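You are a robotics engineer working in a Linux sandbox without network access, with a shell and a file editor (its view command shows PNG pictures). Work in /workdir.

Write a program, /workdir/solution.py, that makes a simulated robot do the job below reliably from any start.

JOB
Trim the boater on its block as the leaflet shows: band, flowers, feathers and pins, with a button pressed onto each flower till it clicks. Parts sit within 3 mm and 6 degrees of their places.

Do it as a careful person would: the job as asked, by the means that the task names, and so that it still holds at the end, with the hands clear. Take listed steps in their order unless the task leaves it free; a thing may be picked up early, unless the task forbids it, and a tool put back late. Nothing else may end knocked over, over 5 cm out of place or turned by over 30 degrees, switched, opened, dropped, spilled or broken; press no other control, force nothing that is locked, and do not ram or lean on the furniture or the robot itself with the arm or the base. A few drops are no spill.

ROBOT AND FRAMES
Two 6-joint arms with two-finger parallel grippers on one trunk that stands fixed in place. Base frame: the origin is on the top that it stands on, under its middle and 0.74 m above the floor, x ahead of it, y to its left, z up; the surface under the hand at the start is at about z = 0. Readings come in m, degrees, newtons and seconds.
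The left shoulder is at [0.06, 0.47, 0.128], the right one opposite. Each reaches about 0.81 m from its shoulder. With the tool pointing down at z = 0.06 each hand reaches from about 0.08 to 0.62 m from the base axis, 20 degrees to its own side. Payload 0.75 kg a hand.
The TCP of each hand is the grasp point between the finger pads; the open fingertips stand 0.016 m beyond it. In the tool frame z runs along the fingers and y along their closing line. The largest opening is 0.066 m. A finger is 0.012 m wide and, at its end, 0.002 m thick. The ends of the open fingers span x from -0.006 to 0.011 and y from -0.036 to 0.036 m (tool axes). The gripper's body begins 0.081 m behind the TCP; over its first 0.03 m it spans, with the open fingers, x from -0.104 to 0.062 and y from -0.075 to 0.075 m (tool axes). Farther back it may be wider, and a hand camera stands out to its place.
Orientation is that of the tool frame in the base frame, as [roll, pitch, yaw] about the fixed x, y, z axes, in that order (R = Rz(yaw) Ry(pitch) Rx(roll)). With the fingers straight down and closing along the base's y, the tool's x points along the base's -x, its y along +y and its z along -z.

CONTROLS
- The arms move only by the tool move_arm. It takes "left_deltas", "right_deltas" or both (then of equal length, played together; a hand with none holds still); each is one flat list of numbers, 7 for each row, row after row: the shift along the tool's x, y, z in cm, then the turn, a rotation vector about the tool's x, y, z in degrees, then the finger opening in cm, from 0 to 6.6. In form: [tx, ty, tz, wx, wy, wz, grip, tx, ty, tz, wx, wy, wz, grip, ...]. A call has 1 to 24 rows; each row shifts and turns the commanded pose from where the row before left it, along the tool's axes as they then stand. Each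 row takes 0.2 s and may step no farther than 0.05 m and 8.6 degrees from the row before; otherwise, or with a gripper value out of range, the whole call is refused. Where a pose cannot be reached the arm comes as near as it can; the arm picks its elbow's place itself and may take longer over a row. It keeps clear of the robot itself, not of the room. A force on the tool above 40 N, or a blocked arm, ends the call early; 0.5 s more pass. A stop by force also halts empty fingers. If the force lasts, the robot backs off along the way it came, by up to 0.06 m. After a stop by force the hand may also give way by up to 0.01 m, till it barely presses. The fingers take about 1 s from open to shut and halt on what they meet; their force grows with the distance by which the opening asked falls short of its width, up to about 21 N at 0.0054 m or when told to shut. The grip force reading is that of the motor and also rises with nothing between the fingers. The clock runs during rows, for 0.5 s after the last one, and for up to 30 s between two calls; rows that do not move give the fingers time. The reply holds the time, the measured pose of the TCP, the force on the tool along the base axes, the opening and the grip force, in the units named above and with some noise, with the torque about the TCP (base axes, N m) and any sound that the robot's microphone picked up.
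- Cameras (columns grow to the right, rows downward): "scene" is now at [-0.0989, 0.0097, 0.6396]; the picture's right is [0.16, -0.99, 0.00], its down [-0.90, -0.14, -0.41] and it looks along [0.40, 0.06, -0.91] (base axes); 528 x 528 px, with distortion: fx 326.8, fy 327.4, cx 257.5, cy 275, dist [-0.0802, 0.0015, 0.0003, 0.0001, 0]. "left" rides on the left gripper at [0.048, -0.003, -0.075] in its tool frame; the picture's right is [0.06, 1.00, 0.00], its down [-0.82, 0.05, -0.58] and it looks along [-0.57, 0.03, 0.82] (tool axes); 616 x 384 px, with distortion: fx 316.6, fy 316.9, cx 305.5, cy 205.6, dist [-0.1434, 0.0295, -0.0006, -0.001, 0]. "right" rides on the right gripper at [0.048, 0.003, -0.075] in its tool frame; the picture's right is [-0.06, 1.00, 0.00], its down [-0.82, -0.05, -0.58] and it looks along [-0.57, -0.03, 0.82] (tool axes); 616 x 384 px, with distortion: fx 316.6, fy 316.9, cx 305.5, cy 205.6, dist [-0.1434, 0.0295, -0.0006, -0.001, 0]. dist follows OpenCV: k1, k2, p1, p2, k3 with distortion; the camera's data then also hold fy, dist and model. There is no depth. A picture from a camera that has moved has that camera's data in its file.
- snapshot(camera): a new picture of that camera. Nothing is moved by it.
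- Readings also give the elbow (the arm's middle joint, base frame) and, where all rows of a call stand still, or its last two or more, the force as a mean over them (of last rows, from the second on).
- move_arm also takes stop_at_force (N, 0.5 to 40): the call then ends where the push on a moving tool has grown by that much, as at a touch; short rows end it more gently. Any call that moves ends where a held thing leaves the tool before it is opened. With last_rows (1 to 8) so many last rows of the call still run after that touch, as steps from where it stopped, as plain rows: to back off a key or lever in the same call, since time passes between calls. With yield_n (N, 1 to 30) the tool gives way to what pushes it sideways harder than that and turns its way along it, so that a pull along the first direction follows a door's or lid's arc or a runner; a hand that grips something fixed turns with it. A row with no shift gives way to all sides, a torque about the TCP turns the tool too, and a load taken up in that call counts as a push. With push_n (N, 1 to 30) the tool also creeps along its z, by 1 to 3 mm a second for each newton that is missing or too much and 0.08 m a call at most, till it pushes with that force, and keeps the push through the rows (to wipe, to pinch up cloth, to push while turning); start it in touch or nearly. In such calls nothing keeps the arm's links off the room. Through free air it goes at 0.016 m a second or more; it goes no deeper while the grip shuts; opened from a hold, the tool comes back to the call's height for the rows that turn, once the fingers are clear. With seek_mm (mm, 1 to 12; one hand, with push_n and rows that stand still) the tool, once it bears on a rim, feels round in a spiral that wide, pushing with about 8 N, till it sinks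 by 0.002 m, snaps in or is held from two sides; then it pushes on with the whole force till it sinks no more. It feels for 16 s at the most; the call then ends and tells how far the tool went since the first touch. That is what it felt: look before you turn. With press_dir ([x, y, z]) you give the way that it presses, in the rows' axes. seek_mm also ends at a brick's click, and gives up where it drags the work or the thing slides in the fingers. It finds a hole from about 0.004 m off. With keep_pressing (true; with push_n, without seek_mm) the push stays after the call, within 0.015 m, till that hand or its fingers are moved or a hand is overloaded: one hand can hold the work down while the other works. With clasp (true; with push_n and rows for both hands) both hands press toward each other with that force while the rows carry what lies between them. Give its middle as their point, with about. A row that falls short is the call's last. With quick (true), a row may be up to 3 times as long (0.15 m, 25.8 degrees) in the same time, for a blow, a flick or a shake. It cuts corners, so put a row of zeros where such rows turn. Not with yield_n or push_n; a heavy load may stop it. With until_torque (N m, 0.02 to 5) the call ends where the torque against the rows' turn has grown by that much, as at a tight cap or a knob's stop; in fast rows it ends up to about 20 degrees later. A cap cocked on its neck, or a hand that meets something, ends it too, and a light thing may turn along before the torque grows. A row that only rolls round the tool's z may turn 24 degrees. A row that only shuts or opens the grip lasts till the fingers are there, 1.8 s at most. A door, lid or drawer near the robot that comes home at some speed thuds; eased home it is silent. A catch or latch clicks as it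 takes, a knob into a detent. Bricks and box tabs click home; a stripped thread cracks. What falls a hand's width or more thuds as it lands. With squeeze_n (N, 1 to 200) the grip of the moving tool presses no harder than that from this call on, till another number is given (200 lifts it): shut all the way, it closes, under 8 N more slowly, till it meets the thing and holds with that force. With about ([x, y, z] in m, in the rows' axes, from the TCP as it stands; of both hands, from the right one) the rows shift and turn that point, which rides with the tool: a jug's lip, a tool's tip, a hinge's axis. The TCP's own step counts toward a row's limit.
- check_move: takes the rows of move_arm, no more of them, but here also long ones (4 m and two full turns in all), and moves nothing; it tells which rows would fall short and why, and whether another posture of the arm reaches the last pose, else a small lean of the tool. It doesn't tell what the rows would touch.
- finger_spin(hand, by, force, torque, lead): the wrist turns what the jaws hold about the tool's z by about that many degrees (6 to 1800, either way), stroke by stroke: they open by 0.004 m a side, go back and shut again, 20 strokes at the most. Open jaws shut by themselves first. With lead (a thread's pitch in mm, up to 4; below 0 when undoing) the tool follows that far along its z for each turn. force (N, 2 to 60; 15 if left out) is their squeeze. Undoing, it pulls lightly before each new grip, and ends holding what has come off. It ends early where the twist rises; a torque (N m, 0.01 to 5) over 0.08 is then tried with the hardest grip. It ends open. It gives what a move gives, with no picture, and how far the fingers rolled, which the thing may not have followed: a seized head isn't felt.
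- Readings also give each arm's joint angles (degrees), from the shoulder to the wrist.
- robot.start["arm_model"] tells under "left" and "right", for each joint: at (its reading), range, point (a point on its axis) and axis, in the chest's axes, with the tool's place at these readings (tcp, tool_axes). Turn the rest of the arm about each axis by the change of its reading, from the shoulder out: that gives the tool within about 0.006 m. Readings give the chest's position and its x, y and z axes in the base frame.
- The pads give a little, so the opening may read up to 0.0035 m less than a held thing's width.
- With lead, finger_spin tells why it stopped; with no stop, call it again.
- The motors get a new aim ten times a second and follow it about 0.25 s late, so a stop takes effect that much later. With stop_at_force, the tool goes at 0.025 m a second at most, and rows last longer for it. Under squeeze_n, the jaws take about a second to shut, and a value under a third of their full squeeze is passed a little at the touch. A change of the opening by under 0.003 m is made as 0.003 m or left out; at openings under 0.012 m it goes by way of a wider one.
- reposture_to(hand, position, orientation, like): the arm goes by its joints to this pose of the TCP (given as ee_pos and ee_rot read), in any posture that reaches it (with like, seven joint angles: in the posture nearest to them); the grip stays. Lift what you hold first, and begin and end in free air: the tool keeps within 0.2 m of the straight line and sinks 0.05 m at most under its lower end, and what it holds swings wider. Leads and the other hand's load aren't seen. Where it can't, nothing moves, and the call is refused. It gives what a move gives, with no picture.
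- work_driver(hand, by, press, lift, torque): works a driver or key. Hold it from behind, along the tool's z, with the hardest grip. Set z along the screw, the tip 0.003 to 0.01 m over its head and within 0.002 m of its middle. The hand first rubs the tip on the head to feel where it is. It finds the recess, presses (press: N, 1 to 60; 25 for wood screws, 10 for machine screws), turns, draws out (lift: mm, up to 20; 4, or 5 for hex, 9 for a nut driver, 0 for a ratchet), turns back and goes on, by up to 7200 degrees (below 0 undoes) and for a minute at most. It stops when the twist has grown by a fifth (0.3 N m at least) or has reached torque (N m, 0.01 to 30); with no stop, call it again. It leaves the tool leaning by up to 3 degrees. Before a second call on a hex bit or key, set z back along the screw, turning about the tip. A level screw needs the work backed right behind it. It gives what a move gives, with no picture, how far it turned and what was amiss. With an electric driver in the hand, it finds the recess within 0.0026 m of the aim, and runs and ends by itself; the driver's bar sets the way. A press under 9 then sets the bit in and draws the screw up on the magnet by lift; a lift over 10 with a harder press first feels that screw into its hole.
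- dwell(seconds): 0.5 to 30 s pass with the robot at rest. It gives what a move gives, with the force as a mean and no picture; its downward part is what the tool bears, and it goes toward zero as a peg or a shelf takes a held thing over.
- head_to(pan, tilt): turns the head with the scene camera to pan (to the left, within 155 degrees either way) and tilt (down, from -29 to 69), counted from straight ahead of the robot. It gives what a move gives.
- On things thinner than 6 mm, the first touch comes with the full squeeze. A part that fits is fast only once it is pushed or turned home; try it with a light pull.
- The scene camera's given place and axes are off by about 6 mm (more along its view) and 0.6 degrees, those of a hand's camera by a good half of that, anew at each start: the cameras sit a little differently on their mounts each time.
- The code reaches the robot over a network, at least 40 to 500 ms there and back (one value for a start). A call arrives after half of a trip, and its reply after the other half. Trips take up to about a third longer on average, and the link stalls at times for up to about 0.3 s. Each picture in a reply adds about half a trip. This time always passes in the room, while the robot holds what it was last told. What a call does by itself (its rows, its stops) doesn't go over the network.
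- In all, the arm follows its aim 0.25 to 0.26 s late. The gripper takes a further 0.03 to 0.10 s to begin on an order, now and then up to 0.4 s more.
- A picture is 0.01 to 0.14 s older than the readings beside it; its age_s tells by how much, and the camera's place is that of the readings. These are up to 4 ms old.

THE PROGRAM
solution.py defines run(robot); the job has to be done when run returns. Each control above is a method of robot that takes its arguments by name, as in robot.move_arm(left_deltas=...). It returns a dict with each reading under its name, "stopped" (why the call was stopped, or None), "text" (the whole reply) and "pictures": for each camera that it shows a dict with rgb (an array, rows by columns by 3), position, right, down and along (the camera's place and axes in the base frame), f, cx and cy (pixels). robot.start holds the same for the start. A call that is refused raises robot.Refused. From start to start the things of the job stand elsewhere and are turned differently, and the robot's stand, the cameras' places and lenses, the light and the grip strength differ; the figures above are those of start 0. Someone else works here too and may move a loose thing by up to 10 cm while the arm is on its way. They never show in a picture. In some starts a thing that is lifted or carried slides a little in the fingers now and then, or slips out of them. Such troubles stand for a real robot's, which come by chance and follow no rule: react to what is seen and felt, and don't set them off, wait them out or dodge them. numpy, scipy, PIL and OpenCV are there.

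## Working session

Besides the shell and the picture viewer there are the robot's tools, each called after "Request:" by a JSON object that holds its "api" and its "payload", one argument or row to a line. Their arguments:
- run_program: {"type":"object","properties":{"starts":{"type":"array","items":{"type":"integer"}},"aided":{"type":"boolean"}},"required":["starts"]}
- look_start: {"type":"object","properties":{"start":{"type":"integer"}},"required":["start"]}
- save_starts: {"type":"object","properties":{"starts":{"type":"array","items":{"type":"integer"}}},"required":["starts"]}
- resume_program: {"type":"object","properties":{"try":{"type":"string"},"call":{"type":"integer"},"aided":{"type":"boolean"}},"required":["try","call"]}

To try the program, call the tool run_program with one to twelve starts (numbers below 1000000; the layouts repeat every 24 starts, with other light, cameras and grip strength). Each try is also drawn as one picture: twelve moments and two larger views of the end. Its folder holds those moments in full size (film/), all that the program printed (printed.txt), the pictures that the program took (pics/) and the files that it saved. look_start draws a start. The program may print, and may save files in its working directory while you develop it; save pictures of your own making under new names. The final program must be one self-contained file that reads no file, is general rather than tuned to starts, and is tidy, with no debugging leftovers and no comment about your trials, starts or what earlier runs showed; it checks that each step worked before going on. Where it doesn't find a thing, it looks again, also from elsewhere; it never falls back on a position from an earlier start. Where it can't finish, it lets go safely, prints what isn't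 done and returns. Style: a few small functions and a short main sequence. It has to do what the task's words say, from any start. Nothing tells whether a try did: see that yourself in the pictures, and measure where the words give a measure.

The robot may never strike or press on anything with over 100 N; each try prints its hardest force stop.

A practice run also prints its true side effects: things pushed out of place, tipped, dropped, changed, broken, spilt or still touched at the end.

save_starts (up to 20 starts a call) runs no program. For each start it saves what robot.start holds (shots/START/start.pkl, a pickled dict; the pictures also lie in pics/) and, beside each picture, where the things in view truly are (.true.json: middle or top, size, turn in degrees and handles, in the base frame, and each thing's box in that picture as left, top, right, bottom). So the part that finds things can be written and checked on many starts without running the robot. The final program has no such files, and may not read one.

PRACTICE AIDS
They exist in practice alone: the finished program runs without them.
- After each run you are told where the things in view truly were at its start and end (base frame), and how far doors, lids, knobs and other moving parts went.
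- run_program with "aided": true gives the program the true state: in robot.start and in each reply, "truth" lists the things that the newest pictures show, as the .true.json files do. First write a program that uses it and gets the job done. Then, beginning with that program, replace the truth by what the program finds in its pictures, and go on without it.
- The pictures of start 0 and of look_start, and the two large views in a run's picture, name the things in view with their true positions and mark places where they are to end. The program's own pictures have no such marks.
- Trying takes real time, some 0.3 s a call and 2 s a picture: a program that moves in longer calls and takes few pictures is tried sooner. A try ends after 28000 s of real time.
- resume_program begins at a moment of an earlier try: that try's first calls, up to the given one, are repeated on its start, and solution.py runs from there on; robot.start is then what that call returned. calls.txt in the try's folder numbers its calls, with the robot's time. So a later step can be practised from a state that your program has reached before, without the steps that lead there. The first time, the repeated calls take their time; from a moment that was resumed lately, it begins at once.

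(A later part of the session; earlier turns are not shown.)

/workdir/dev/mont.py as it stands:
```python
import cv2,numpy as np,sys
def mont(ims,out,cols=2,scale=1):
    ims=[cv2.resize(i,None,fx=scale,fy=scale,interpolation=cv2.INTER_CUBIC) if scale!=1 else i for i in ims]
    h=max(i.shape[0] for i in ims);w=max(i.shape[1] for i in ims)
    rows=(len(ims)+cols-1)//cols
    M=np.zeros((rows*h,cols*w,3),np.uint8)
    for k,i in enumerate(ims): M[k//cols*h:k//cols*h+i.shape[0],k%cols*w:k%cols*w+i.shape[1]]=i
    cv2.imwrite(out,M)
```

```bash
cd /workdir; ls; ls src dev runs; cat src/a_geom.py src/b_vision.py
```

```text
dev
pics
runs
shots
solution.py
src
start0
dev:
ba1.py
ba2.pkl
ba2.py
base0.py
e1.py
e2.py
e3.py
e4.py
e5.py
edge.py
fing.py
hook.py
kfit.py
kfit2.py
kin.py
kq.py
lib.py
mk.sh
mont.py
t1.py
t2.py
t3.py
t4.py
t5.py
v.py
x0.py
x1.py
x2.py

runs:
002_start1
004_start0
005_start0
006_start0
006_start7
007_start0
008_start12
009_start0
010_start0
011_start0
012_start0
013_start0
014_start0
015_start24
016_start26
016_start28
016_start36
016_start37
016_start40

src:
a_geom.py
b_vision.py
c_shapes.py
d_arm.py
"""Trim a boater as its leaflet shows: band, flowers, press buttons, pins, feathers.

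Lengths are in millimetres, angles in degrees, poses are 4 x 4 matrices. The arms' readings
are some degrees off, so every picture is used to refine one joint estimate of the arms' errors
and of the parts' poses, by laying the parts' known outlines on the edges in the picture.
"""
from collections import namedtuple

import cv2
import numpy as np
from scipy.spatial import ConvexHull
from scipy.spatial.transform import Rotation

norm = np.linalg.norm
inv = np.linalg.inv


# ---------------------------------------------------------------- geometry

def shift(x=0.0, y=0.0, z=0.0):
    T = np.eye(4)
    T[:3, 3] = x, y, z
    return T


def turn(axis, degrees):
    """Rotation about 'x', 'y' or 'z'; an array of angles gives a stack of poses."""
    i, j = {'x': (1, 2), 'y': (2, 0), 'z': (0, 1)}[axis]
    a = np.radians(degrees)
    T = np.tile(np.eye(4), np.shape(a) + (1, 1))
    T[..., i, i] = T[..., j, j] = np.cos(a)
    T[..., j, i], T[..., i, j] = np.sin(a), -np.sin(a)
    return T


def from_step(step):
    """Pose from a shift and a rotation vector."""
    T = shift(*step[:3])
    T[:3, :3] = cv2.Rodrigues(np.radians(step[3:]).astype(float))[0]
    return T


def to_step(T):
    return np.r_[T[:3, 3], Rotation.from_matrix(T[:3, :3]).as_rotvec(degrees=True)]


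def apply(T, points):
    return np.asarray(points) @ np.swapaxes(T[..., :3, :3], -1, -2) + T[..., None, :3, 3]


def place(T):
    return T[..., :3, 3]


def heading(T):
    return np.degrees(np.arctan2(T[1, 0], T[0, 0]))


def wrap(angle, period=360):
    return (angle + period / 2) % period - period / 2


def hand_pose(point, yaw, tilt=0.0, roll=0.0):
    """Fingers down, then swung by tilt toward yaw; at roll 0 the camera trails behind them."""
    return shift(*point) @ turn('z', yaw) @ turn('y', 180 - tilt) @ turn('z', roll)


# ---------------------------------------------------------------- kinematics

SIDE = {'left': 1, 'right': -1}
JOINT_RANGE = np.array([[-170, 170], [-100, 66], [18, 172], [-170, 170], [12, 122], [-170, 170]])
UPPER_ARM, FOREARM, HAND = np.hypot(59.5, 300), 300.0, 200.0


def shoulder(side):
    return shift(60, 470 * SIDE[side], 128)


def links(side, q):
    """Poses of elbow and tool for one set of joint angles or a stack of them."""
    q = np.asarray(q).T
    elbow = (shoulder(side) @ turn('z', q[0]) @ turn('y', q[1]) @ shift(59.5, 0, 300)
             @ turn('y', q[2] - 90))
    wrist = elbow @ shift(FOREARM) @ turn('x', q[3]) @ turn('y', q[4]) @ turn('x', q[5])
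    return elbow, wrist @ shift(HAND) @ turn('y', 90)


def joints(side, T):
    """Joint angles for one tool pose or a stack; out of reach they are those of the stretched arm."""
    w = place(T) - HAND * T[..., :3, 2] - place(shoulder(side))
    d, a, b = norm(w, axis=-1), UPPER_ARM, FOREARM
    at_shoulder, at_elbow = np.degrees(np.arccos(np.clip(
        [(a * a + d * d - b * b) / (2 * a * d), (a * a + b * b - d * d) / (2 * a * b)], -1, 1)))
    waist = np.degrees(np.arctan2(w[..., 1], w[..., 0]))
    lift = 78.78 - np.degrees(np.arcsin(w[..., 2] / d)) - at_shoulder
    bend = 191.22 - at_elbow
    M = np.moveaxis(turn('y', 90 - lift - bend) @ turn('z', -waist) @ T @ turn('y', -90), (-2, -1), (0, 1))
    wrist = np.arctan2([M[1, 0], np.hypot(M[1, 0], M[2, 0]), M[0, 1]], [-M[2, 0], M[0, 0], M[0, 2]])
    return np.stack([waist, lift, bend, *np.degrees(wrist)], -1)


def joint_margin(q):
    return np.minimum(q - JOINT_RANGE[:, 0], JOINT_RANGE[:, 1] - q).min(-1)


# ---------------------------------------------------------------- estimation

class Belief:
    """A joint Gaussian over named blocks of small corrections."""

    def __init__(self):
        self.mean, self.cov, self.slots = np.zeros(0), np.zeros((0, 0)), {}

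    def __getitem__(self, name):
        return self.mean[self.slots[name]]

    def fade(self, name, sigma, keep=0.0):
        """Add a block, or let it drift: it keeps that share and tends to a spread of sigma."""
        if name not in self.slots:
            self.slots[name] = np.arange(len(sigma)) + len(self.mean)
            self.mean, self.cov = np.pad(self.mean, (0, len(sigma))), np.pad(self.cov, (0, len(sigma)))
        k = self.slots[name]
        self.mean[k] *= keep
        self.cov[k] *= keep
        self.cov[:, k] *= keep
        self.cov[k, k] += np.square(sigma) * (1 - keep * keep)

    def loosen(self, name, sigma):
        k = self.slots[name]
        self.cov[k, k] += np.square(sigma)

    def slope(self, pose):
        """pose() and its derivative by every correction, as steps in its own frame."""
        T, J = pose(), np.zeros((6, len(self.mean)))
        back = inv(T)
        for k in range(len(self.mean)):
            self.mean[k] += 1e-3
            D = back @ pose()
            self.mean[k] -= 1e-3
            J[:, k] = np.r_[place(D), np.degrees([D[2, 1], D[0, 2], D[1, 0]])] / 1e-3
        return T, J


class View:
    """A picture, with a function that gives its camera's believed pose."""

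    def __init__(self, camera, picture, pose, covers=()):
        self.camera = camera
        self.rgb, self.pose, self.covers = picture['rgb'].astype(np.float32), pose, covers
        self.focus = np.array([picture['f'], picture.get('fy', picture['f'])])
        self.middle = np.array([picture['cx'], picture['cy']])
        self.dist = np.array(picture.get('dist', np.zeros(5)), float)
        self.size = np.array(self.rgb.shape[1::-1])

    def pixels(self, points):
        """Pixels of points that are given in the camera's frame."""
        xy = np.clip(points[..., :2] / np.maximum(points[..., 2:], 1), -1.6, 1.6)
        k1, k2, p1, p2 = self.dist[:4]
        r2 = (xy * xy).sum(-1, keepdims=True)
        xy = xy * (1 + k1 * r2 + k2 * r2 * r2 + 2 * (xy @ [p2, p1])[..., None]) + r2 * [p2, p1]
        return xy * self.focus + self.middle

    def project(self, points):
        return self.pixels(apply(inv(self.pose()), points))

    def on_plane(self, pixels, height):
        """The points at that height which show at these pixels."""
        xy = (np.reshape(pixels, (-1, 1, 2)) - self.middle) / self.focus
        xy = cv2.undistortPoints(xy, np.eye(3), self.dist)[:, 0]
        T = self.pose()
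        rays = np.c_[xy, np.ones(len(xy))] @ T[:3, :3].T
        return place(T) + rays * (height - T[2, 3]) / np.minimum(rays[:, 2:], -1e-3)

    def colours(self, pixels):
        p = pixels.astype(np.float32)
        return cv2.remap(self.rgb, p[..., 0], p[..., 1], cv2.INTER_LINEAR, borderMode=cv2.BORDER_REPLICATE)


# A shape is a list of layers, the foremost first. A layer is the union of convex pieces (point
# clouds) or, if it is a hole, what they have in common. tint is the colour direction in which
# its inside outshines its outside, or ANY, or HIDES for a layer that only covers those behind.
Layer = namedtuple('Layer', 'tint pieces hole', defaults=[False])
Outline = namedtuple('Outline', 'points normals tints layers')
ANY, HIDES = (0, 0, 0), None


def silhouette(piece):
    """Corners of a convex piece's silhouette (camera frame) and its sides' outward normals."""
    piece = piece[piece[:, 2] > 10]
    xy = (piece[:, :2] / piece[:, 2:]).astype(np.float32)
    order = cv2.convexHull(xy, returnPoints=False)[:, 0] if len(xy) > 2 else []
    if len(order) < 3:
        return None
    corners = piece[np.r_[order, order[0]]]
    flat = corners[:, :2] / corners[:, 2:]
    sides = np.diff(flat, axis=0)
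    lengths = norm(sides, axis=1) + 1e-12
    return corners, flat, sides[:, ::-1] * [1, -1] / lengths[:, None], lengths


def outside(hull, points):
    """How far points lie outside a silhouette, in focal lengths."""
    _, flat, normals, _ = hull
    return (points[:, :2] / points[:, 2:] @ normals.T - (flat[:-1] * normals).sum(1)).max(1)


def outline(view, shape, T):
    """Points along the edges of a shape that has the pose T in the camera's frame, as far as
    neither the shape itself nor the view's covers hide them."""
    pixel = 1 / view.focus[0]
    front, found = [h for h in map(silhouette, view.covers) if h], []
    for number, layer in enumerate(shape):
        hulls = [h for h in (silhouette(apply(T, p)) for p in layer.pieces) if h]
        for hull in hulls if layer.tint is not HIDES else ():
            corners, _, normals, lengths = hull
            arc = np.r_[0, np.cumsum(lengths)]
            count = int(np.clip(arc[-1] / (4 * pixel), 10, 130))
            along = np.interp((np.arange(count) + 0.5) / count * arc[-1], arc, np.arange(len(arc)))
            k = along.astype(int)
            points = corners[k] + (along - k)[:, None] * (corners[k + 1] - corners[k])
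            seen = (abs(view.pixels(points) - view.size / 2) < view.size / 2 - 4).all(1)
            for other in front:
                seen &= outside(other, points) > 2.5 * pixel
            for other in hulls:
                if other is not hull:
                    seen &= outside(other, points) * (-1 if layer.hole else 1) > 0.5 * pixel
            found.append((points[seen], normals[k][seen], np.tile(layer.tint, (seen.sum(), 1)),
                          np.full(seen.sum(), number)))
        front += [] if layer.hole else hulls
    return Outline(*map(np.concatenate, zip(*found))) if found else Outline([], [], [], [])


def contrast(inside, beyond, tints):
    """Strength of the edges between these colours, relative to their brightness."""
    step = inside - beyond
    signed = (step * tints).sum(-1)
    strength = np.where(tints.any(-1), signed, norm(step, axis=-1) / np.sqrt(3))
    return strength / (20 + (inside + beyond).mean(-1) / 2)


def edge_offsets(view, edges, reach):
    """Distance along each normal to the best edge within reach pixels, and its strength."""
    steps = np.arange(-reach - 1.5, reach + 1.6, 0.5)
    across = view.pixels(edges.points)[:, None] + steps[:, None] * edges.normals[:, None]
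    sideways = edges.normals[:, None, ::-1] * [1, -1]
    profile = sum(view.colours(across + k * sideways) for k in (-1, 0, 1)) / 3
    mean = profile.mean(1, keepdims=True)
    half = (profile[:, :-4] - profile[:, 4:]) / 2
    strength, steps = contrast(mean + half, mean - half, edges.tints[:, None]), steps[2:-2]
    before, here, after = strength[:, :-2], strength[:, 1:-1], strength[:, 2:]
    peaks = np.where((here >= before) & (here > after), here, 0)
    best = np.arange(len(peaks)), np.argmax(peaks * np.exp(-(steps[1:-1] / reach) ** 2), 1)
    curve = np.minimum(before - 2 * here + after, -1e-9)[best]
    return steps[1:-1][best[1]] + np.clip(0.25 * (before - after)[best] / curve, -0.5, 0.5), peaks[best]


def best_shift(view, edges, spread):
    """The shift in the picture, of that covariance, that puts an outline on the most edges."""
    reach = np.clip(3 * np.sqrt(np.diag(spread)), 2, 60)
    grid = np.stack(np.meshgrid(*(np.arange(-r, r + 1, 1.5) for r in reach)), -1).reshape(-1, 2)
    some = slice(None, None, 1 + len(edges.points) // 90)
    at, out = view.pixels(edges.points[some]) + grid[:, None], 1.5 * edges.normals[some]
    along = out[:, ::-1] * [1, -1]
    score = contrast(view.colours(at - out), view.colours(at + out), edges.tints[some])
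    score -= contrast(view.colours(at - along), view.colours(at + along), np.zeros(3))
    score = np.clip(score / 0.25, -0.2, 1).mean(1)
    return grid[np.argmax(score - 0.006 * (grid @ inv(spread + np.eye(2)) * grid).sum(1))]


def pixel_slopes(view, points, T):
    """Derivatives of the points' pixels by a step of the pose T that carries them."""
    steps = [T @ from_step(1e-2 * unit) @ inv(T) for unit in np.eye(6)]
    return np.stack([view.pixels(apply(S, points)) - view.pixels(points) for S in steps], -1) / 1e-2


def fit(belief, view, shape, pose, least=0.5, hidden=None):
    """Lay a shape, believed at pose(), on the picture and return the share of its outline that
    was found. The belief is updated only if that share is at least `least`."""
    def relative():
        return inv(view.pose()) @ pose()

    prior, share = belief.mean.copy(), 0.0
    for stage, reach in enumerate((None, 10, 10, 7, 5, 3.5, 2.5, 2)):
        T, J = belief.slope(relative) if stage in (0, 3) else (relative(), J)
        edges = outline(view, shape, T)
        if hidden and len(edges.points):
            seen = ~hidden(apply(view.pose(), edges.points), place(view.pose()))
            edges = Outline(*(field[seen] for field in edges))
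        if len(edges.points) < 8:
            share = 0.0
            break
        slopes, spread = pixel_slopes(view, edges.points, T), J @ belief.cov @ J.T
        if reach is None:
            A = slopes.mean(0)
            W, miss = np.eye(2), best_shift(view, edges, A @ spread @ A.T)
        else:
            A = (edges.normals[:, :, None] * slopes).sum(1)
            reach = min(reach, 2 + 3 * np.sqrt((A @ spread * A).sum(1).max()))
            miss, strength = edge_offsets(view, edges, np.ceil(2 * reach) / 2)
            weight = np.clip(strength / 0.1 - 0.3, 0, 1) / (1 + (2 * miss / reach) ** 2) ** 2
            share = np.mean((strength > 0.05) & (abs(miss) < 1.2))
            W = np.diag(weight * min(1, 40 / len(miss)) / 0.4 ** 2)
            for number in set(edges.layers):    # blur makes a whole layer look a little fat or thin
                w = W @ (edges.layers == number)
                W = W - np.outer(w, w) / (w[edges.layers == number].sum() + 1 / 0.3 ** 2)
        gain = belief.cov @ J.T @ inv(np.eye(6) + A.T @ W @ A @ spread) @ A.T @ W
        belief.mean = prior + gain @ (miss + A @ J @ (belief.mean - prior))
    if share < least or not share:
        belief.mean = prior
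    else:
        cov = belief.cov - gain @ A @ J @ belief.cov
        belief.cov = (cov + cov.T) / 2
    return share
```

```bash
cd /workdir; cat src/c_shapes.py src/d_arm.py
```

```text
# ---------------------------------------------------------------- shapes

def oval(a, b, z, x=0.0, y=0.0):
    t = np.linspace(0, 2 * np.pi, int(10 * np.sqrt(max(a, b))) + 4, endpoint=False)
    return np.c_[x + a * np.cos(t), y + b * np.sin(t), np.full(len(t), z)]


def drum(a, b, bottom, top):
    return np.vstack([oval(a, b, bottom), oval(a, b, top)])


def lathe(*profile, x=0.0, y=0.0):
    """A round piece from pairs of radius and height."""
    return np.vstack([oval(r, r, z, x, y) for r, z in profile])


def block(x, y, z, pitch=1e3):
    """A grid of points that fills the box with these ranges."""
    axes = [np.linspace(a, b, int(abs(b - a) / pitch) + 2) for a, b in (x, y, z)]
    return np.unique(np.stack(np.meshgrid(*axes), -1).reshape(-1, 3), axis=0)


def petals(at, radius, turned, *heights):
    angles = np.radians(np.arange(0, 360, 60) + turned)
    return [oval(0.85 * at, 0.85 * at, heights[0])] + [
        lathe(*((radius, z) for z in heights), x=at * np.cos(a), y=at * np.sin(a)) for a in angles]


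def vane(*stations):
    """A stretch of a feather from half width, lean and height; its quill stands out behind."""
    return np.array([point for w, y, z in stations for point in ((w, y, z), (-w, y, z), (0, y - 0.8 - w / 9, z))])


def squashed(shape, direction, ratio):
    S = np.eye(3) + (ratio - 1) * np.outer(direction, direction)
    return [layer._replace(pieces=[piece @ S for piece in layer.pieces]) for layer in shape]


class Solid:
    """A convex obstacle, the hull of some points."""

    def __init__(self, points):
        faces = np.unique(ConvexHull(points).equations[:, :3].round(1), axis=0)
        normals = np.vstack([faces, np.delete(block((-1, 1), (-1, 1), (-1, 1), 2), 13, 0)])
        self.points, self.normals = points, normals / norm(normals, axis=1, keepdims=True)
        self.offsets = (points @ self.normals.T).max(0)
        self.middle = (points.min(0) + points.max(0)) / 2
        self.radius = norm(points - self.middle, axis=1).max()

    def distance(self, points):
        return (points @ self.normals.T - self.offsets).max(-1)


def solids(*clouds):
    return [Solid(cloud) for cloud in clouds]


BRIGHT, DARK, NOT_BLUE = (1 / 3,) * 3, (-1 / 3,) * 3, (0, 0, -1)

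# The hat's frame lies on the table, x away from the robot. Each flower's colour names its peg.
BRIM_TOP, PEG_TOP, CROWN_TOP = 25.0, 44.3, 88.0
PEGS = {'red': (-60.6, 88.3), 'yellow': (-95.7, 34.2), 'pink': (-95.7, -34.2), 'blue': (-60.6, -88.3)}
CROWN = np.vstack([oval(70, 80, BRIM_TOP), oval(68, 78, 82), oval(65, 75, CROWN_TOP)])
HAT_SOLIDS = solids(drum(127, 137, 21, BRIM_TOP - 1), drum(115, 125, 0, 21), CROWN,
                    *(lathe((3, BRIM_TOP), (3, PEG_TOP), x=x, y=y) for x, y in PEGS.values()))

# The band's x points at its bow. Pins and feathers have their origin where they rest on a rim.
BAND_TOP = 26.0
BOW_TUBES, PLAIN_TUBES = ([(x, y, BAND_TOP) for y in (19, -19)] for x in (95.1, -95.1))
BOW, LUGS = block((82, 108), (-33, 33), (0, BAND_TOP)), block((-101, -82), (-25, 25), (0, BAND_TOP))
BAND = [Layer(DARK, [oval(3.75, 3.75, z, x, y) for x, y, z in BOW_TUBES + PLAIN_TUBES]),
        Layer(ANY, [oval(5.6, 5.6, z, x, y) for x, y, z in BOW_TUBES + PLAIN_TUBES]),
        Layer(HIDES, [BOW, LUGS]),
        Layer(BRIGHT, [oval(81.9, 71.8, 25.3), oval(81.9, 71.8, 0)], hole=True),
        Layer(DARK, [drum(84.8, 74.6, 0, 25.3)])]
FLOWER_TOP, BUTTON_TOP = 11.0, 14.0
FLOWER = [Layer(DARK, [oval(3.1, 3.1, FLOWER_TOP)]), Layer(ANY, petals(10.2, 5.6, 0, FLOWER_TOP)),
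          Layer(ANY, petals(13.7, 8, 30, 8.1)), Layer(ANY, petals(14.8, 8.6, 0, 4, 0))]
BUTTON = [Layer(NOT_BLUE, [lathe((8.3, 0), (9, 2), (9, 8), (8, 11.5), (4, 13.5), (0.5, BUTTON_TOP))])]
SHAFT_LENGTH = 21.0
SHAFT = lathe((1, -SHAFT_LENGTH), (2, -18), (2, 0))
PEARL = lathe(*((7.4 * np.cos(t), 33.2 + 8.4 * np.sin(t)) for t in np.linspace(-1.4, 1.4, 11)))
PIN = [Layer(ANY, [PEARL]), Layer(NOT_BLUE, [lathe((2.9, 0), (2.9, 28)), lathe((4.9, 0), (4.9, 2.6))]),
       Layer(ANY, [SHAFT])]
FERRULE = lathe((5.1, 0), (5.1, 19.8), (2.5, 24.2))
VANE = [vane((1, 0.3, 25), (9, 2, 37), (12.3, 2.6, 49), (13.1, 3.3, 62)),
        vane((13.1, 3.3, 62), (11.1, 4.7, 78), (6.7, 6.2, 93), (1.4, 7.5, 103.5))]
FEATHER = [Layer(DARK, [FERRULE]), Layer(ANY, VANE), Layer(ANY, [SHAFT])]

# The holder's x points from its feathers to its pins.
HOLDER_TOP = 28.0
HOLES = {'green feather': -75, 'purple feather': -25, 'first pin': 25, 'second pin': 75}
HOLDER_BLOCK = block((-100, 100), (-25, 25), (0, HOLDER_TOP))
HOLDER = [Layer(ANY, [HOLDER_BLOCK])]

# A leaflet stands on an easel, whose frame lies at the board's foot; the board leans toward x.
EASEL_WIDTH, EASEL_DEPTH = 420.0, 193.0
BOARD = apply(turn('y', 30), block((-2, 2), (-210, 210), (0, 306)))
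FOOT = block((0, EASEL_DEPTH), (-210, 210), (0, 3))
RIBS = [np.array([[x, y + dy, z] for x, z in ((0, 0), (185, 0), (110, 190)) for dy in (-4, 4)]) for y in (-127, 127)]
EASEL = [Layer(ANY, [BOARD, FOOT])]
EASEL_SOLIDS = solids(BOARD, FOOT, *RIBS)


def hat_shape(bare_pegs):
    pegs = [lathe((2.4, BRIM_TOP), (2.4, PEG_TOP - 2.4), (1.7, PEG_TOP - 0.7), (0.3, PEG_TOP), x=x, y=y)
            for x, y in bare_pegs]
    return [Layer(HIDES, [CROWN]), Layer(NOT_BLUE, pegs), Layer((1, 0, 0), [oval(125.1, 135, BRIM_TOP)])]


# The gripper in the tool's frame. A finger's y counts outward from its pad.
PADS = shift(3, 0, 10)
FINGER_TIP = np.array([[13.9, 16.7, -16], [8.14, 0.13, 16.4], [-1.85, -0.12, 15.3], [-13.4, 3.1, -16]])
FINGER_ROOT = np.array([FINGER_TIP[0], FINGER_TIP[3], [14, 0, -16], [18, 24, -30], [25, 26, -60],
                        [25, 0, -60], [-24, 3, -45]])
FINGER_SLICES = [block((np.interp(z, (-80, -16, 16), (-25, -13.5, -2.5)), np.interp(z, (-80, -16, 16), (25, 14, 8.5))),
                       (0, np.interp(z, (-80, -30, -16, 16), (26, 24, 17, 2))), (z, z), 14)
                 for z in (16, 8, 0, -8, -16, -28, -42, -58, -74)]
FINGER = np.vstack(FINGER_SLICES)
HOUSING = [block((-32, 32), (-75, 75), (-111, -81), 26), block((-104, -32), (-38, 38), (-140, -96), 26),
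           block((35, 64), (-22, 22), (-110, -66), 23), block((-35, 35), (-35, 35), (-230, -140), 46)]
FINGER_SOLIDS, HAND_SOLIDS = solids(np.vstack(FINGER_SLICES[:5]), np.vstack(FINGER_SLICES[4:])), solids(*HOUSING)
ARM_SOLIDS = solids(block((-40, 340), (-40, 40), (-40, 40)), block((-100, 30), (-40, 40), (-300, 40)))
STAND_SOLIDS = solids(drum(48, 48, 0, 30), block((-28, 28), (-28, 28), (0, 700)), block((-130, 0), (-30, 30), (500, 700)), *(
    piece + [60, y, 0] for y in (470, -470) for piece in (drum(100, 100, 0, 22), drum(55, 55, 0, 190))))


def finger_frames(width):
    return [np.diag([1.0, sign, 1, 1]) @ shift(0, width / 2) for sign in (1, -1)]


def both_fingers(points, width):
    return [apply(T, points) for T in finger_frames(width)]


def finger_shape(width):
    return [Layer(HIDES, both_fingers(FINGER_ROOT, width)), Layer(DARK, both_fingers(FINGER_TIP, width))]


# ---------------------------------------------------------------- things and arms

class Trouble(Exception):
    """A step did not work out; it may be tried again."""


FAR = 60.0


def gaps_to(bodies, points):
    """Distance, up to FAR, from points to the nearest of these pairs of pose and solids."""
    flat = points.reshape(-1, 3)
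    gaps, squares = np.full(len(flat), FAR), (flat * flat).sum(1)
    for T, pieces in bodies:
        for solid in pieces:
            middle = apply(T, [solid.middle])[0]
            near = np.flatnonzero(squares - flat @ (2 * middle) < (solid.radius + FAR) ** 2 - middle @ middle)
            if len(near):
                gaps[near] = np.minimum(gaps[near], solid.distance(apply(inv(T), flat[near])))
    return gaps.reshape(points.shape[:-1])


def hand_bodies(T, width):
    return [(T, HAND_SOLIDS)] + [(T @ F, FINGER_SOLIDS) for F in finger_frames(width)]


def hand_points(width):
    return np.vstack(HOUSING + both_fingers(FINGER, width))


class Thing:
    """Something with a believed pose: on the table, or riding on a carrier (an arm or a thing)."""

    def __init__(self, cell, name, shape, pieces):
        self.belief, self.name, self.shape, self.solids = cell.belief, name, shape, pieces
        self.cloud = np.vstack([s.points[::1 + len(s.points) // 40] for s in pieces])
        self.carrier = self.pivot = self.offset = None
        cell.things[name] = self

    def put(self, T, sigma, carrier=None, pivot=None):
        """Believe it at T, give or take sigma about a pivot in the carrier's frame."""
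        local = inv(carrier.pose()) @ T if carrier else T
        self.carrier, self.pivot = carrier, local if pivot is None else pivot
        self.offset = inv(self.pivot) @ local
        self.belief.fade(self.name, sigma)

    def forget(self):
        self.carrier = self.pivot = None

    def located(self):
        return self.pivot is not None and (not isinstance(self.carrier, Thing) or self.carrier.located())

    def local(self):
        return self.pivot @ from_step(self.belief[self.name]) @ self.offset

    def pose(self):
        return self.carrier.pose() @ self.local() if self.carrier else self.local()

    def look(self):
        """Its shape as it shows now."""
        return self.shape


FRICTION = np.array([0.08, 0.65, 0.38, 0.1, 0.1, 0.1])      # how far each joint trails its command
STIFFNESS = np.array([43, 280, 230, 10, 37, 10]) * 17.45    # N mm per degree
PLAY = (0.5,) * 3 + (0.1,) * 3                              # what the model of an arm's errors leaves over


class Arm:
    """Moves the true tool pose: it undoes the believed errors of the readings and joint friction."""

    def __init__(self, cell, side):
        self.cell, self.belief, self.side = cell, cell.belief, side
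        self.belief.fade(side, (2,) * 6 + (6,) * 3 + (3.5,) * 3 + (0.4,) * 3)
        self.belief.fade(side + ' play', PLAY)
        self.q = None
        self.read()
        self.command, self.opening = links(side, self.q)[1], 66.0
        self.drag, self.sag = np.zeros(6), np.zeros(6)

    def read(self):
        reply = self.cell.reply
        T = shift(*np.multiply(reply[self.side + '_ee_pos'], 1000))
        T[:3, :3] = Rotation.from_euler('xyz', reply[self.side + '_ee_rot'], degrees=True).as_matrix()
        q = joints(self.side, T)
        if self.q is not None:
            self.belief.fade(self.side + ' play', PLAY, np.exp(-norm(q - self.q) / 40))
        self.q, self.width = q, 1000 * reply[self.side + '_gripper_width']

    def pose(self, q=None):
        error = self.belief[self.side]
        tool = links(self.side, (self.q if q is None else q) + error[:6])[1]
        return shift(*error[6:9]) @ tool @ from_step(self.belief[self.side + ' play'])

    def aim(self, T):
        """The joint readings at which the tool truly has the pose T."""
        error = self.belief[self.side]
        return joints(self.side, shift(*-error[6:9]) @ T @ from_step(-self.belief[self.side + ' play'])) - error[:6]

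    def mount(self):
        s = SIDE[self.side]
        return (shift(48, -3 * s, -74.7) @ turn('z', 90 - 3.45 * s) @ turn('x', -35.1)
                @ from_step(self.belief[self.side][9:]))

    def other(self):
        return next(arm for arm in self.cell.arms if arm is not self)

    def load(self):
        return next((t for t in self.cell.things.values() if t.carrier is self), None)

    def bodies(self):
        return hand_bodies(self.pose(), self.width) + [(links(self.side, self.q)[0], ARM_SOLIDS)]

    def snapshot(self):
        picture = self.cell.robot.snapshot(camera=self.side)['pictures'][self.side]
        fingers = both_fingers(FINGER_TIP, self.width) + both_fingers(FINGER_ROOT, self.width)
        return View(self, picture, lambda: self.pose() @ self.mount(), [apply(inv(self.mount()), p) for p in fingers])

    def send(self, poses, **options):
        """Command these poses, in rows that the robot accepts."""
        rows = []
        for T in poses:
            whole = to_step(inv(self.command) @ T)
            for left in range(int(max(norm(whole[:3]) / 48, norm(whole[3:]) / 8.3)) + 1, 0, -1):
                step = to_step(inv(self.command) @ T) / left
                self.command = self.command @ from_step(step)
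                rows.append([*step[:3] / 10, *step[3:], self.opening / 10])
        for first in range(0, len(rows), 24):
            deltas = [float(v) for row in rows[first:first + 24] for v in row]
            self.cell.note(self.cell.robot.move_arm(**{self.side + '_deltas': deltas}, **options))
            if self.cell.reply['stopped']:
                self.command, self.drag, self.sag = links(self.side, self.q)[1], np.zeros(6), np.zeros(6)
                raise Trouble(f'the {self.side} arm was stopped: {self.cell.reply["stopped"]}')

    def follow(self, path, push=None, rest=2):
        """Take the joints along a path. In free air, learn from where they come to rest; in touch,
        bear down with `push` newtons."""
        poses, before = [], self.q
        tips = place(self.pose(self.q + np.vstack([np.zeros(6), np.eye(6)])) @ PADS)
        strain = (push or 0) * np.degrees(tips[0, 2] - tips[1:, 2]) / STIFFNESS
        for q in path:
            self.drag = np.clip(self.drag + (q - before) / 0.2, -1, 1)
            poses.append(links(self.side, q + self.sag + self.drag * FRICTION + strain)[1])
            before = q
        self.send(poses + poses[-1:] * rest)
        if push is None:
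            self.sag = np.clip(self.sag + before - self.q, -3, 3)

    def line(self, T, pace=10, **options):
        """Move straight to T, by `pace` millimetres a row."""
        start = self.pose()
        step = to_step(inv(start) @ T)
        count = int(max(norm(step[:3]) / pace, norm(step[3:]) / 4)) + 1
        self.follow([self.aim(start @ from_step(step * (k + 1) / count)) for k in range(count)], **options)

    def descend(self, T, tip=place(PADS), within=0.6, along=(0, 0, -1), stride=20):
        """Come to T along a downward direction, with the point `tip` of the tool on course, and
        return the height that is left if something resists. The heavy joints stick, so they only
        ever sink, and the last corrections are left to the wrist."""
        goal, along, owed, sag = apply(T, [tip])[0], np.divide(along, -along[2]), 0.0, self.sag
        for _ in range(45):
            now = self.pose()
            at, wrist = apply(now, [tip, (0, 0, -HAND)])
            height = at[2] - goal[2]
            aside = norm((goal - max(height, 0) * along - at)[:2])
            if height < 0.8 and aside < within:
                break
            drop = np.clip(height if height < 3.5 else height / 2, 0, stride)
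            course = goal - max(height - drop, 0) * along
            if aside > 4 or height > 9 and stride > 9:
                self.line(shift(*course - goal) @ T, 8)
            else:
                sink = drop * along
                error = course - at - sink
                swing = 0.85 * np.degrees([-error[1], error[0], 0]) / min((at - wrist)[2], -100)
                self.line(shift(*wrist + sink) @ from_step(np.r_[0, 0, 0, swing]) @ shift(*-wrist) @ now, 3)
            owed = max(0, owed + drop + apply(self.pose(), [tip])[0, 2] - at[2])
            within += 0.1 * (height < 0.8)
            if owed > 6:
                self.sag = sag
                self.line(self.pose(), push=0)
                break
        return apply(self.pose(), [tip])[0, 2] - goal[2]

    def grip(self, opening, **options):
        self.opening = float(np.clip(opening, 0, 66))
        self.send([self.command] * 5, **options)

    def gaps(self, path, bodies, width, load=()):
        """For each set of joint angles, the gaps between the arm's points and these bodies. The
        fingers and their load may come closer to the table than the housing."""
        points = apply(self.pose(path), np.vstack([hand_points(width), *load]))
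        table = points[..., 2] + np.where(np.arange(points.shape[1]) < sum(map(len, HOUSING)), 0, 15)
        forearm = apply(links(self.side, path)[0], [[x, 0, 0] for x in range(0, 301, 50)])
        return np.hstack([np.minimum(gaps_to(bodies, points), table), (gaps_to(bodies, forearm) - 42) * 2])

    def travel(self, T, gap=20):
        """Go to T through free air, by the joints."""
        held = self.load()
        bodies, load = self.cell.bodies(self, held), [apply(held.local(), held.cloud)] if held else []

        def clearance(path):
            return self.gaps(path, bodies, max(self.width, self.opening), load).min(1)

        start, goal = self.q, self.aim(T)
        ends, best, corners = clearance(np.array([start, goal])) - 2, -np.inf, None
        if joint_margin(goal) < -3 or ends[1] < -6:
            raise Trouble(f'the {self.side} arm cannot get there')
        for vias in self.detours(start, goal):
            way = [start, *vias, goal]
            path = np.vstack([self.leg(a, b) for a, b in zip(way, way[1:])])
            along = np.cumsum(norm(np.diff(place(self.pose(np.vstack([start, path]))), axis=0), axis=1))
            slack = np.clip(np.minimum(along, along[-1] - along) / 70 - 0.5, 0, 1)
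            least = np.minimum(np.interp(along, (0, along[-1]), ends) if along[-1] < 70 else
                               np.where(along < along[-1] / 2, *ends), gap)
            spare = (clearance(path) - least - slack * (gap - least)).min()
            if spare > best:
                best, corners = spare, way
            if best > -1:
                break
        if best < -gap / 2:
            raise Trouble(f'the {self.side} arm finds no free way')
        for a, b in zip(corners, corners[1:]):
            path = np.vstack([a, self.leg(a, b, 32, 7)])
            self.follow([*path[1:-1], *(b + share * (path[-2] - b) for share in (0.4, 0.12, 0))], rest=3)
        if norm(place(T - self.pose())) > 20:
            raise Trouble(f'the {self.side} arm did not get there')

    def leg(self, a, b, pace=15, swing=5):
        """Joint angles from a to b, so close that the tool steps no farther than pace and swing."""
        poses = links(self.side, np.linspace(a, b, 9))[1]
        steps = np.array([to_step(T) for T in inv(poses[:-1]) @ poses[1:]])
        count = int(8 * max(norm(steps[:, :3], axis=1).max() / pace, norm(steps[:, 3:], axis=1).max() / swing)) + 1
        return np.linspace(a, b, count + 1)[1:]

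    def detours(self, start, goal):
        """Ever wider ways between two postures: straight, over the top, then at random."""
        yield []
        rng = np.random.default_rng(0)
        for height in (110, 150, 190, 230):
            yield [self.raised(q, height) for q in (start, goal)]
        for spread in np.linspace(0.2, 1, 60):
            height, back = rng.uniform(100, 260), rng.uniform(0, 0.25) * spread
            middle = start + rng.uniform(0.2, 0.8) * (goal - start) + spread * rng.normal(0, (20, 15, 15, 10, 10, 30))
            yield [self.raised(q, height, back) for q in (start, middle, goal)]

    def raised(self, q, height, back=0.0):
        """A posture with the tool at least that high, drawn in by a share `back` or as the reach demands."""
        T = self.pose(q)
        T[2, 3] = max(T[2, 3], height)
        inward = (place(shoulder(self.side)) - place(T)) * [1, 1, 0]
        options = [self.aim(shift(*share * inward) @ T) for share in back + np.arange(0, 0.4, 0.04)]
        best = next((o for o in options if o[2] > 25), options[-1])
        best[3:] += 360 * np.round((q - best)[3:] / 360)
        return np.clip(best, *JOINT_RANGE.T)

    def park(self):
        home = hand_pose((200, 490 * SIDE[self.side], 260), 0)
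        if norm(place(home - self.pose())) > 30:
            self.travel(home)


class Cell:
    """The robot, its two arms and what is known of the things on the table."""

    def __init__(self, robot):
        self.robot, self.reply, self.belief, self.things = robot, robot.start, Belief(), {}
        self.belief.fade('scene', (5, 5, 8, 0.6, 0.6, 0.6))
        self.arms = [Arm(self, side) for side in SIDE]
        self.clutter = []

    def __getitem__(self, name):
        return self.things[name]

    def note(self, reply):
        self.reply = reply
        for arm in self.arms:
            arm.read()

    def bodies(self, *skip):
        """Poses and solids of the stand, the things and the arms."""
        return ([(np.eye(4), STAND_SOLIDS)]
                + [(t.pose(), t.solids) for t in self.things.values() if t.located() and t not in skip]
                + [body for arm in self.arms if arm not in skip for body in arm.bodies()])

    def snapshot(self, pan=0, tilt=60):
        """A picture from the head, with both arms out of the way."""
        for arm in self.arms:
            arm.park()
        if norm(np.subtract(self.reply['head pan, tilt'], (pan, tilt))) > 1:
            self.note(self.robot.head_to(pan=pan, tilt=tilt))
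        return self.head_view(self.robot.snapshot(camera='scene')['pictures']['scene'])

    def head_view(self, picture):
        T = shift(*np.multiply(picture['position'], 1000))
        T[:3, :3] = np.transpose([picture['right'], picture['down'], picture['along']])
        return View(None, picture, lambda: T @ from_step(self.belief['scene']))

    def see(self, view, thing, least=0.5):
        """Refine the belief with what a view shows of a thing; return the share that was found."""
        bodies = self.bodies(thing, view.camera)

        def hidden(points, eye):
            rays = (eye - points) / norm(eye - points, axis=1, keepdims=True)
            steps = np.r_[2:30:2, 30:160:6][:, None]
            return (gaps_to(bodies, points[:, None] + steps * rays[:, None]) < -0.7).any(1)

        return fit(self.belief, view, thing.look(), thing.pose, least, hidden)

    def match(self, view, thing, guesses, sigma, least=0.5, carrier=None):
        """Put a thing at the guessed pose from which it fits the view best; return the share found."""
        shares = []
        for T in guesses if len(guesses) > 1 else ():
            thing.put(T, sigma, carrier)
            shares.append(self.see(view, thing, 2))
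        thing.put(guesses[np.argmax(shares or [0])], sigma, carrier)
        return self.see(view, thing, least)
```

```bash
cd /workdir; cat dev/mk.sh dev/hook.py dev/lib.py dev/t4.py dev/t5.py
```

```text
#!/bin/bash
# mk.sh extra.py : development build
cd /workdir; cat src/[a-d]_*.py "$@" dev/hook.py > solution.py

# ======== development hooks
import pickle, os, time as _time, traceback
np.set_printoptions(precision=1, suppress=True, linewidth=200)
class Spy:
    def __init__(s, robot): s.r=robot; s.start=robot.start; s.Refused=robot.Refused; s.log=[]; s.n=0; s.truth=robot.start.get('truth'); s.last=robot.start
    def __getattr__(s, name):
        f=getattr(s.r,name)
        def call(**kw):
            out=f(**kw); s.n+=1
            if out.get('truth'): s.truth=out['truth']
            if 'time' in out: s.last=out
            s.log.append((s.n,name,kw,{k:v for k,v in out.items() if k not in ('pictures',)}))
            extra=[l for l in out['text'].split('\n') if not l.startswith(('time','left','right','chest','head','taken','truth'))]
            if out.get('stopped') or (extra and name!='check_move' and name!='snapshot'): print('  [%d] %s'%(s.n,name),out.get('stopped'),' | '.join(extra)[:300])
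            return out
        return call
def true(spy,name,near=None):
    c=[t for t in spy.truth or [] if name in t['name']]
    if near is not None: c.sort(key=lambda t:norm(np.array(t['centre'])*1e3-near))
    return (np.array(c[0]['centre'])*1e3,c[0]['yaw'],c[0]['tilt']) if c else None
SHOTS=[]
_look=Arm.look
def look(self):
    v=_look(self); c=self.cell
    SHOTS.append(dict(n=c.robot.n,side=self.side,view=v,q={s:a.q for s,a in c.arms.items()},width=self.width,truth=c.robot.truth)); v.shot=SHOTS[-1]; v.shot['fits']=[]
    return v
Arm.look=look
_fit=fit
def fit(belief,view,shape,pose,least=0.5,hidden=None):
    T0=inv(view.pose())@pose(); s=_fit(belief,view,shape,pose,least,hidden)
    if hasattr(view,'shot'):
        view.shot['fits'].append(dict(shape=[tuple(l) for l in shape],before=T0,after=inv(view.pose())@pose(),share=s,least=least,world=pose())); view.shot['cam']=view.pose(); view.shot['covers']=view.covers
    return s
def dump(spy):
    for s in SHOTS:
        v=s.pop('view'); s.update(focus=v.focus,middle=v.middle,dist=v.dist)
    pickle.dump(dict(log=spy.log,shots=SHOTS),open('dump.pk','wb'))
_run=run
def run(robot):
    spy=Spy(robot)
    try: _run(spy)
    except Exception: traceback.print_exc(file=__import__('sys').stdout)
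    print('calls',spy.n,'pictures',len(SHOTS),'time',spy.last['time']); dump(spy)
import sys,glob,pickle,json,time,os
sys.path.append('/workdir/dev')
from mont import mont
for f in sorted(glob.glob('/workdir/src/[a-z]_*.py')): exec(compile(open(f).read(),f,'exec'))
np.set_printoptions(precision=1,suppress=True,linewidth=200)
def big(view,s=1): return cv2.resize(view.rgb[:,:,::-1].astype(np.uint8),None,fx=s,fy=s,interpolation=cv2.INTER_CUBIC)
def dots(im,uv,col=(0,0,255),s=1,r=1):
    for u,v in np.reshape(uv,(-1,2)):
        if abs(u)<5000 and abs(v)<5000: cv2.circle(im,(int(((u+.5)*s-.5)*16),int(((v+.5)*s-.5)*16)),int(r*16),col,-1,cv2.LINE_AA,4)
def overlay(im,view,shape,T,s=1,r=1):
    e=outline(view,shape,inv(view.pose())@T)
    if len(e.points)==0: return
    m,st=edge_offsets(view,e,2);ok=(st>.05)&(abs(m)<1.2);uv=view.pixels(e.points)
    dots(im,uv[ok],(0,255,0),s,r);dots(im,uv[~ok],(0,0,255),s,r)
def given(p):
    T=shift(*np.multiply(p['position'],1e3));T[:3,:3]=np.transpose([p['right'],p['down'],p['along']]);return T
def gview(p,cam='scene'):
    T=given(p);return View(cam,p,lambda:T)
def truth_of(layout):
    T={}
    for f in glob.glob(f'/workdir/shots/{layout%24}/pics/*.true.json'):
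        for t in json.load(open(f))['things']: T[(t['name'],tuple(t['centre']))]=t
    return [dict(t,p=np.array(t['centre'])*1e3) for t in T.values()]
def collected():
    return {int(f.split('start')[1].split('/')[0]):pickle.load(open(f,'rb')) for f in sorted(glob.glob('/workdir/runs/016*/views.pk'))}
exec(open('/workdir/dev/t1.py').read().split("def calibrate")[0])
def rundir(a): return sorted(glob.glob(f'/workdir/runs/*{a}'))[-1] if not a.startswith('runs') else a
def getdump(run):
    D=pickle.load(open(run+'/dump.pk','rb'));fs=sorted([f for f in glob.glob(run+'/pics/*.png') if '/000_' not in f],key=lambda f:int(f.split('/')[-1].split('_')[0]))
    fs=fs[len(fs)-len(D['shots']):] if len(fs)>=len(D['shots']) else fs
    for s,f in zip(D['shots'],fs): s['file']=f
    return D
def shot_view(run,s):
    f=s['file']
    pic=dict(rgb=cv2.imdecode(s['jpg'],1) if 'jpg' in s else cv2.imread(f)[:,:,::-1],f=s['focus'][0],fy=s['focus'][1],cx=s['middle'][0],cy=s['middle'][1],dist=s['dist'])
    return View(s['side'],pic,lambda:s.get('cam',np.eye(4)),s.get('covers',()))
def shots(run,ns,out='pics/a.png',cols=3,crop=None,k=1,marks=True):
    D=getdump(run);ims=[]
    for s in D['shots']:
        if s['n'] not in ns: continue
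        v=shot_view(run,s);im=big(v,k)
        for f in s['fits'] if marks else []: overlay(im,v,[Layer(*l) for l in f['shape']],v.pose()@f['after'],k,.8)
        if crop: im=im[crop[1]*k:crop[3]*k,crop[0]*k:crop[2]*k].copy()
        cv2.putText(im,str(s['n'])+' '+' '.join('%.2f'%f['share'] for f in s['fits']),(3,14),0,.5,(0,255,255),1);ims.append(im)
    mont(ims,out,cols)
def jointlog(run):
    D=getdump(run);st=pickle.load(open('/workdir/shots/0/start.pkl','rb'));cmd={};prev={};out=[]
    last=None
    for n,name,kw,r in D['log']:
        if name!='move_arm': continue
        for h in SIDE:
            if h+'_deltas' in kw:
                if h not in cmd: cmd[h]=reading(last or st,h);prev[h]=(joints(h,cmd[h]),)*2
                for row in np.reshape(kw[h+'_deltas'],(-1,7)): cmd[h]=cmd[h]@from_step(np.r_[row[:3]*10,row[3:6]])
                if r['stopped']: cmd[h]=reading(r,h)
                qc,qr=joints(h,cmd[h]),joints(h,reading(r,h))
                out.append((n,h,qc-prev[h][0],qr-prev[h][1],qc-qr,qr,len(kw[h+'_deltas'])//7));prev[h]=(qc,qr)
        last=r
    return out
if __name__=='__main__':
    run=rundir(sys.argv[1]);ns=[int(x) for x in sys.argv[2].split(',')]
    shots(run,ns,cols=int(sys.argv[3]) if len(sys.argv)>3 else 3,crop=eval(sys.argv[4]) if len(sys.argv)>4 else None,k=int(sys.argv[5]) if len(sys.argv)>5 else 1,marks=len(sys.argv)<7)
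exec(open('/workdir/dev/t4.py').read().split("if __name__")[0])
run=rundir(sys.argv[1]);a,b=int(sys.argv[2]),int(sys.argv[3]);names=sys.argv[4:]
D=getdump(run);J={(j[0]):j for j in jointlog(run)}
np.set_printoptions(precision=1,suppress=True,linewidth=220)
for n,name,kw,r in D['log']:
    if a<=n<=b:
        tr=' '.join(f"{t['name'][-8:]} {np.array(t['centre'])*1e3} {t['yaw']} {t['tilt']}" for t in r.get('truth') or [] if any(x in t['name'] for x in names))
        if n in J:
            h=J[n][1];print(n,h[0],J[n][6],'p',np.array(r[h+'_ee_pos'])*1e3,'w %.1f'%(r[h+'_gripper_width']*1e3),'F',r[h+'_wrist_force'],'cmd-q',J[n][4],{k:v for k,v in kw.items() if 'deltas' not in k} or '',tr)
        else: print(n,name,tr)
```

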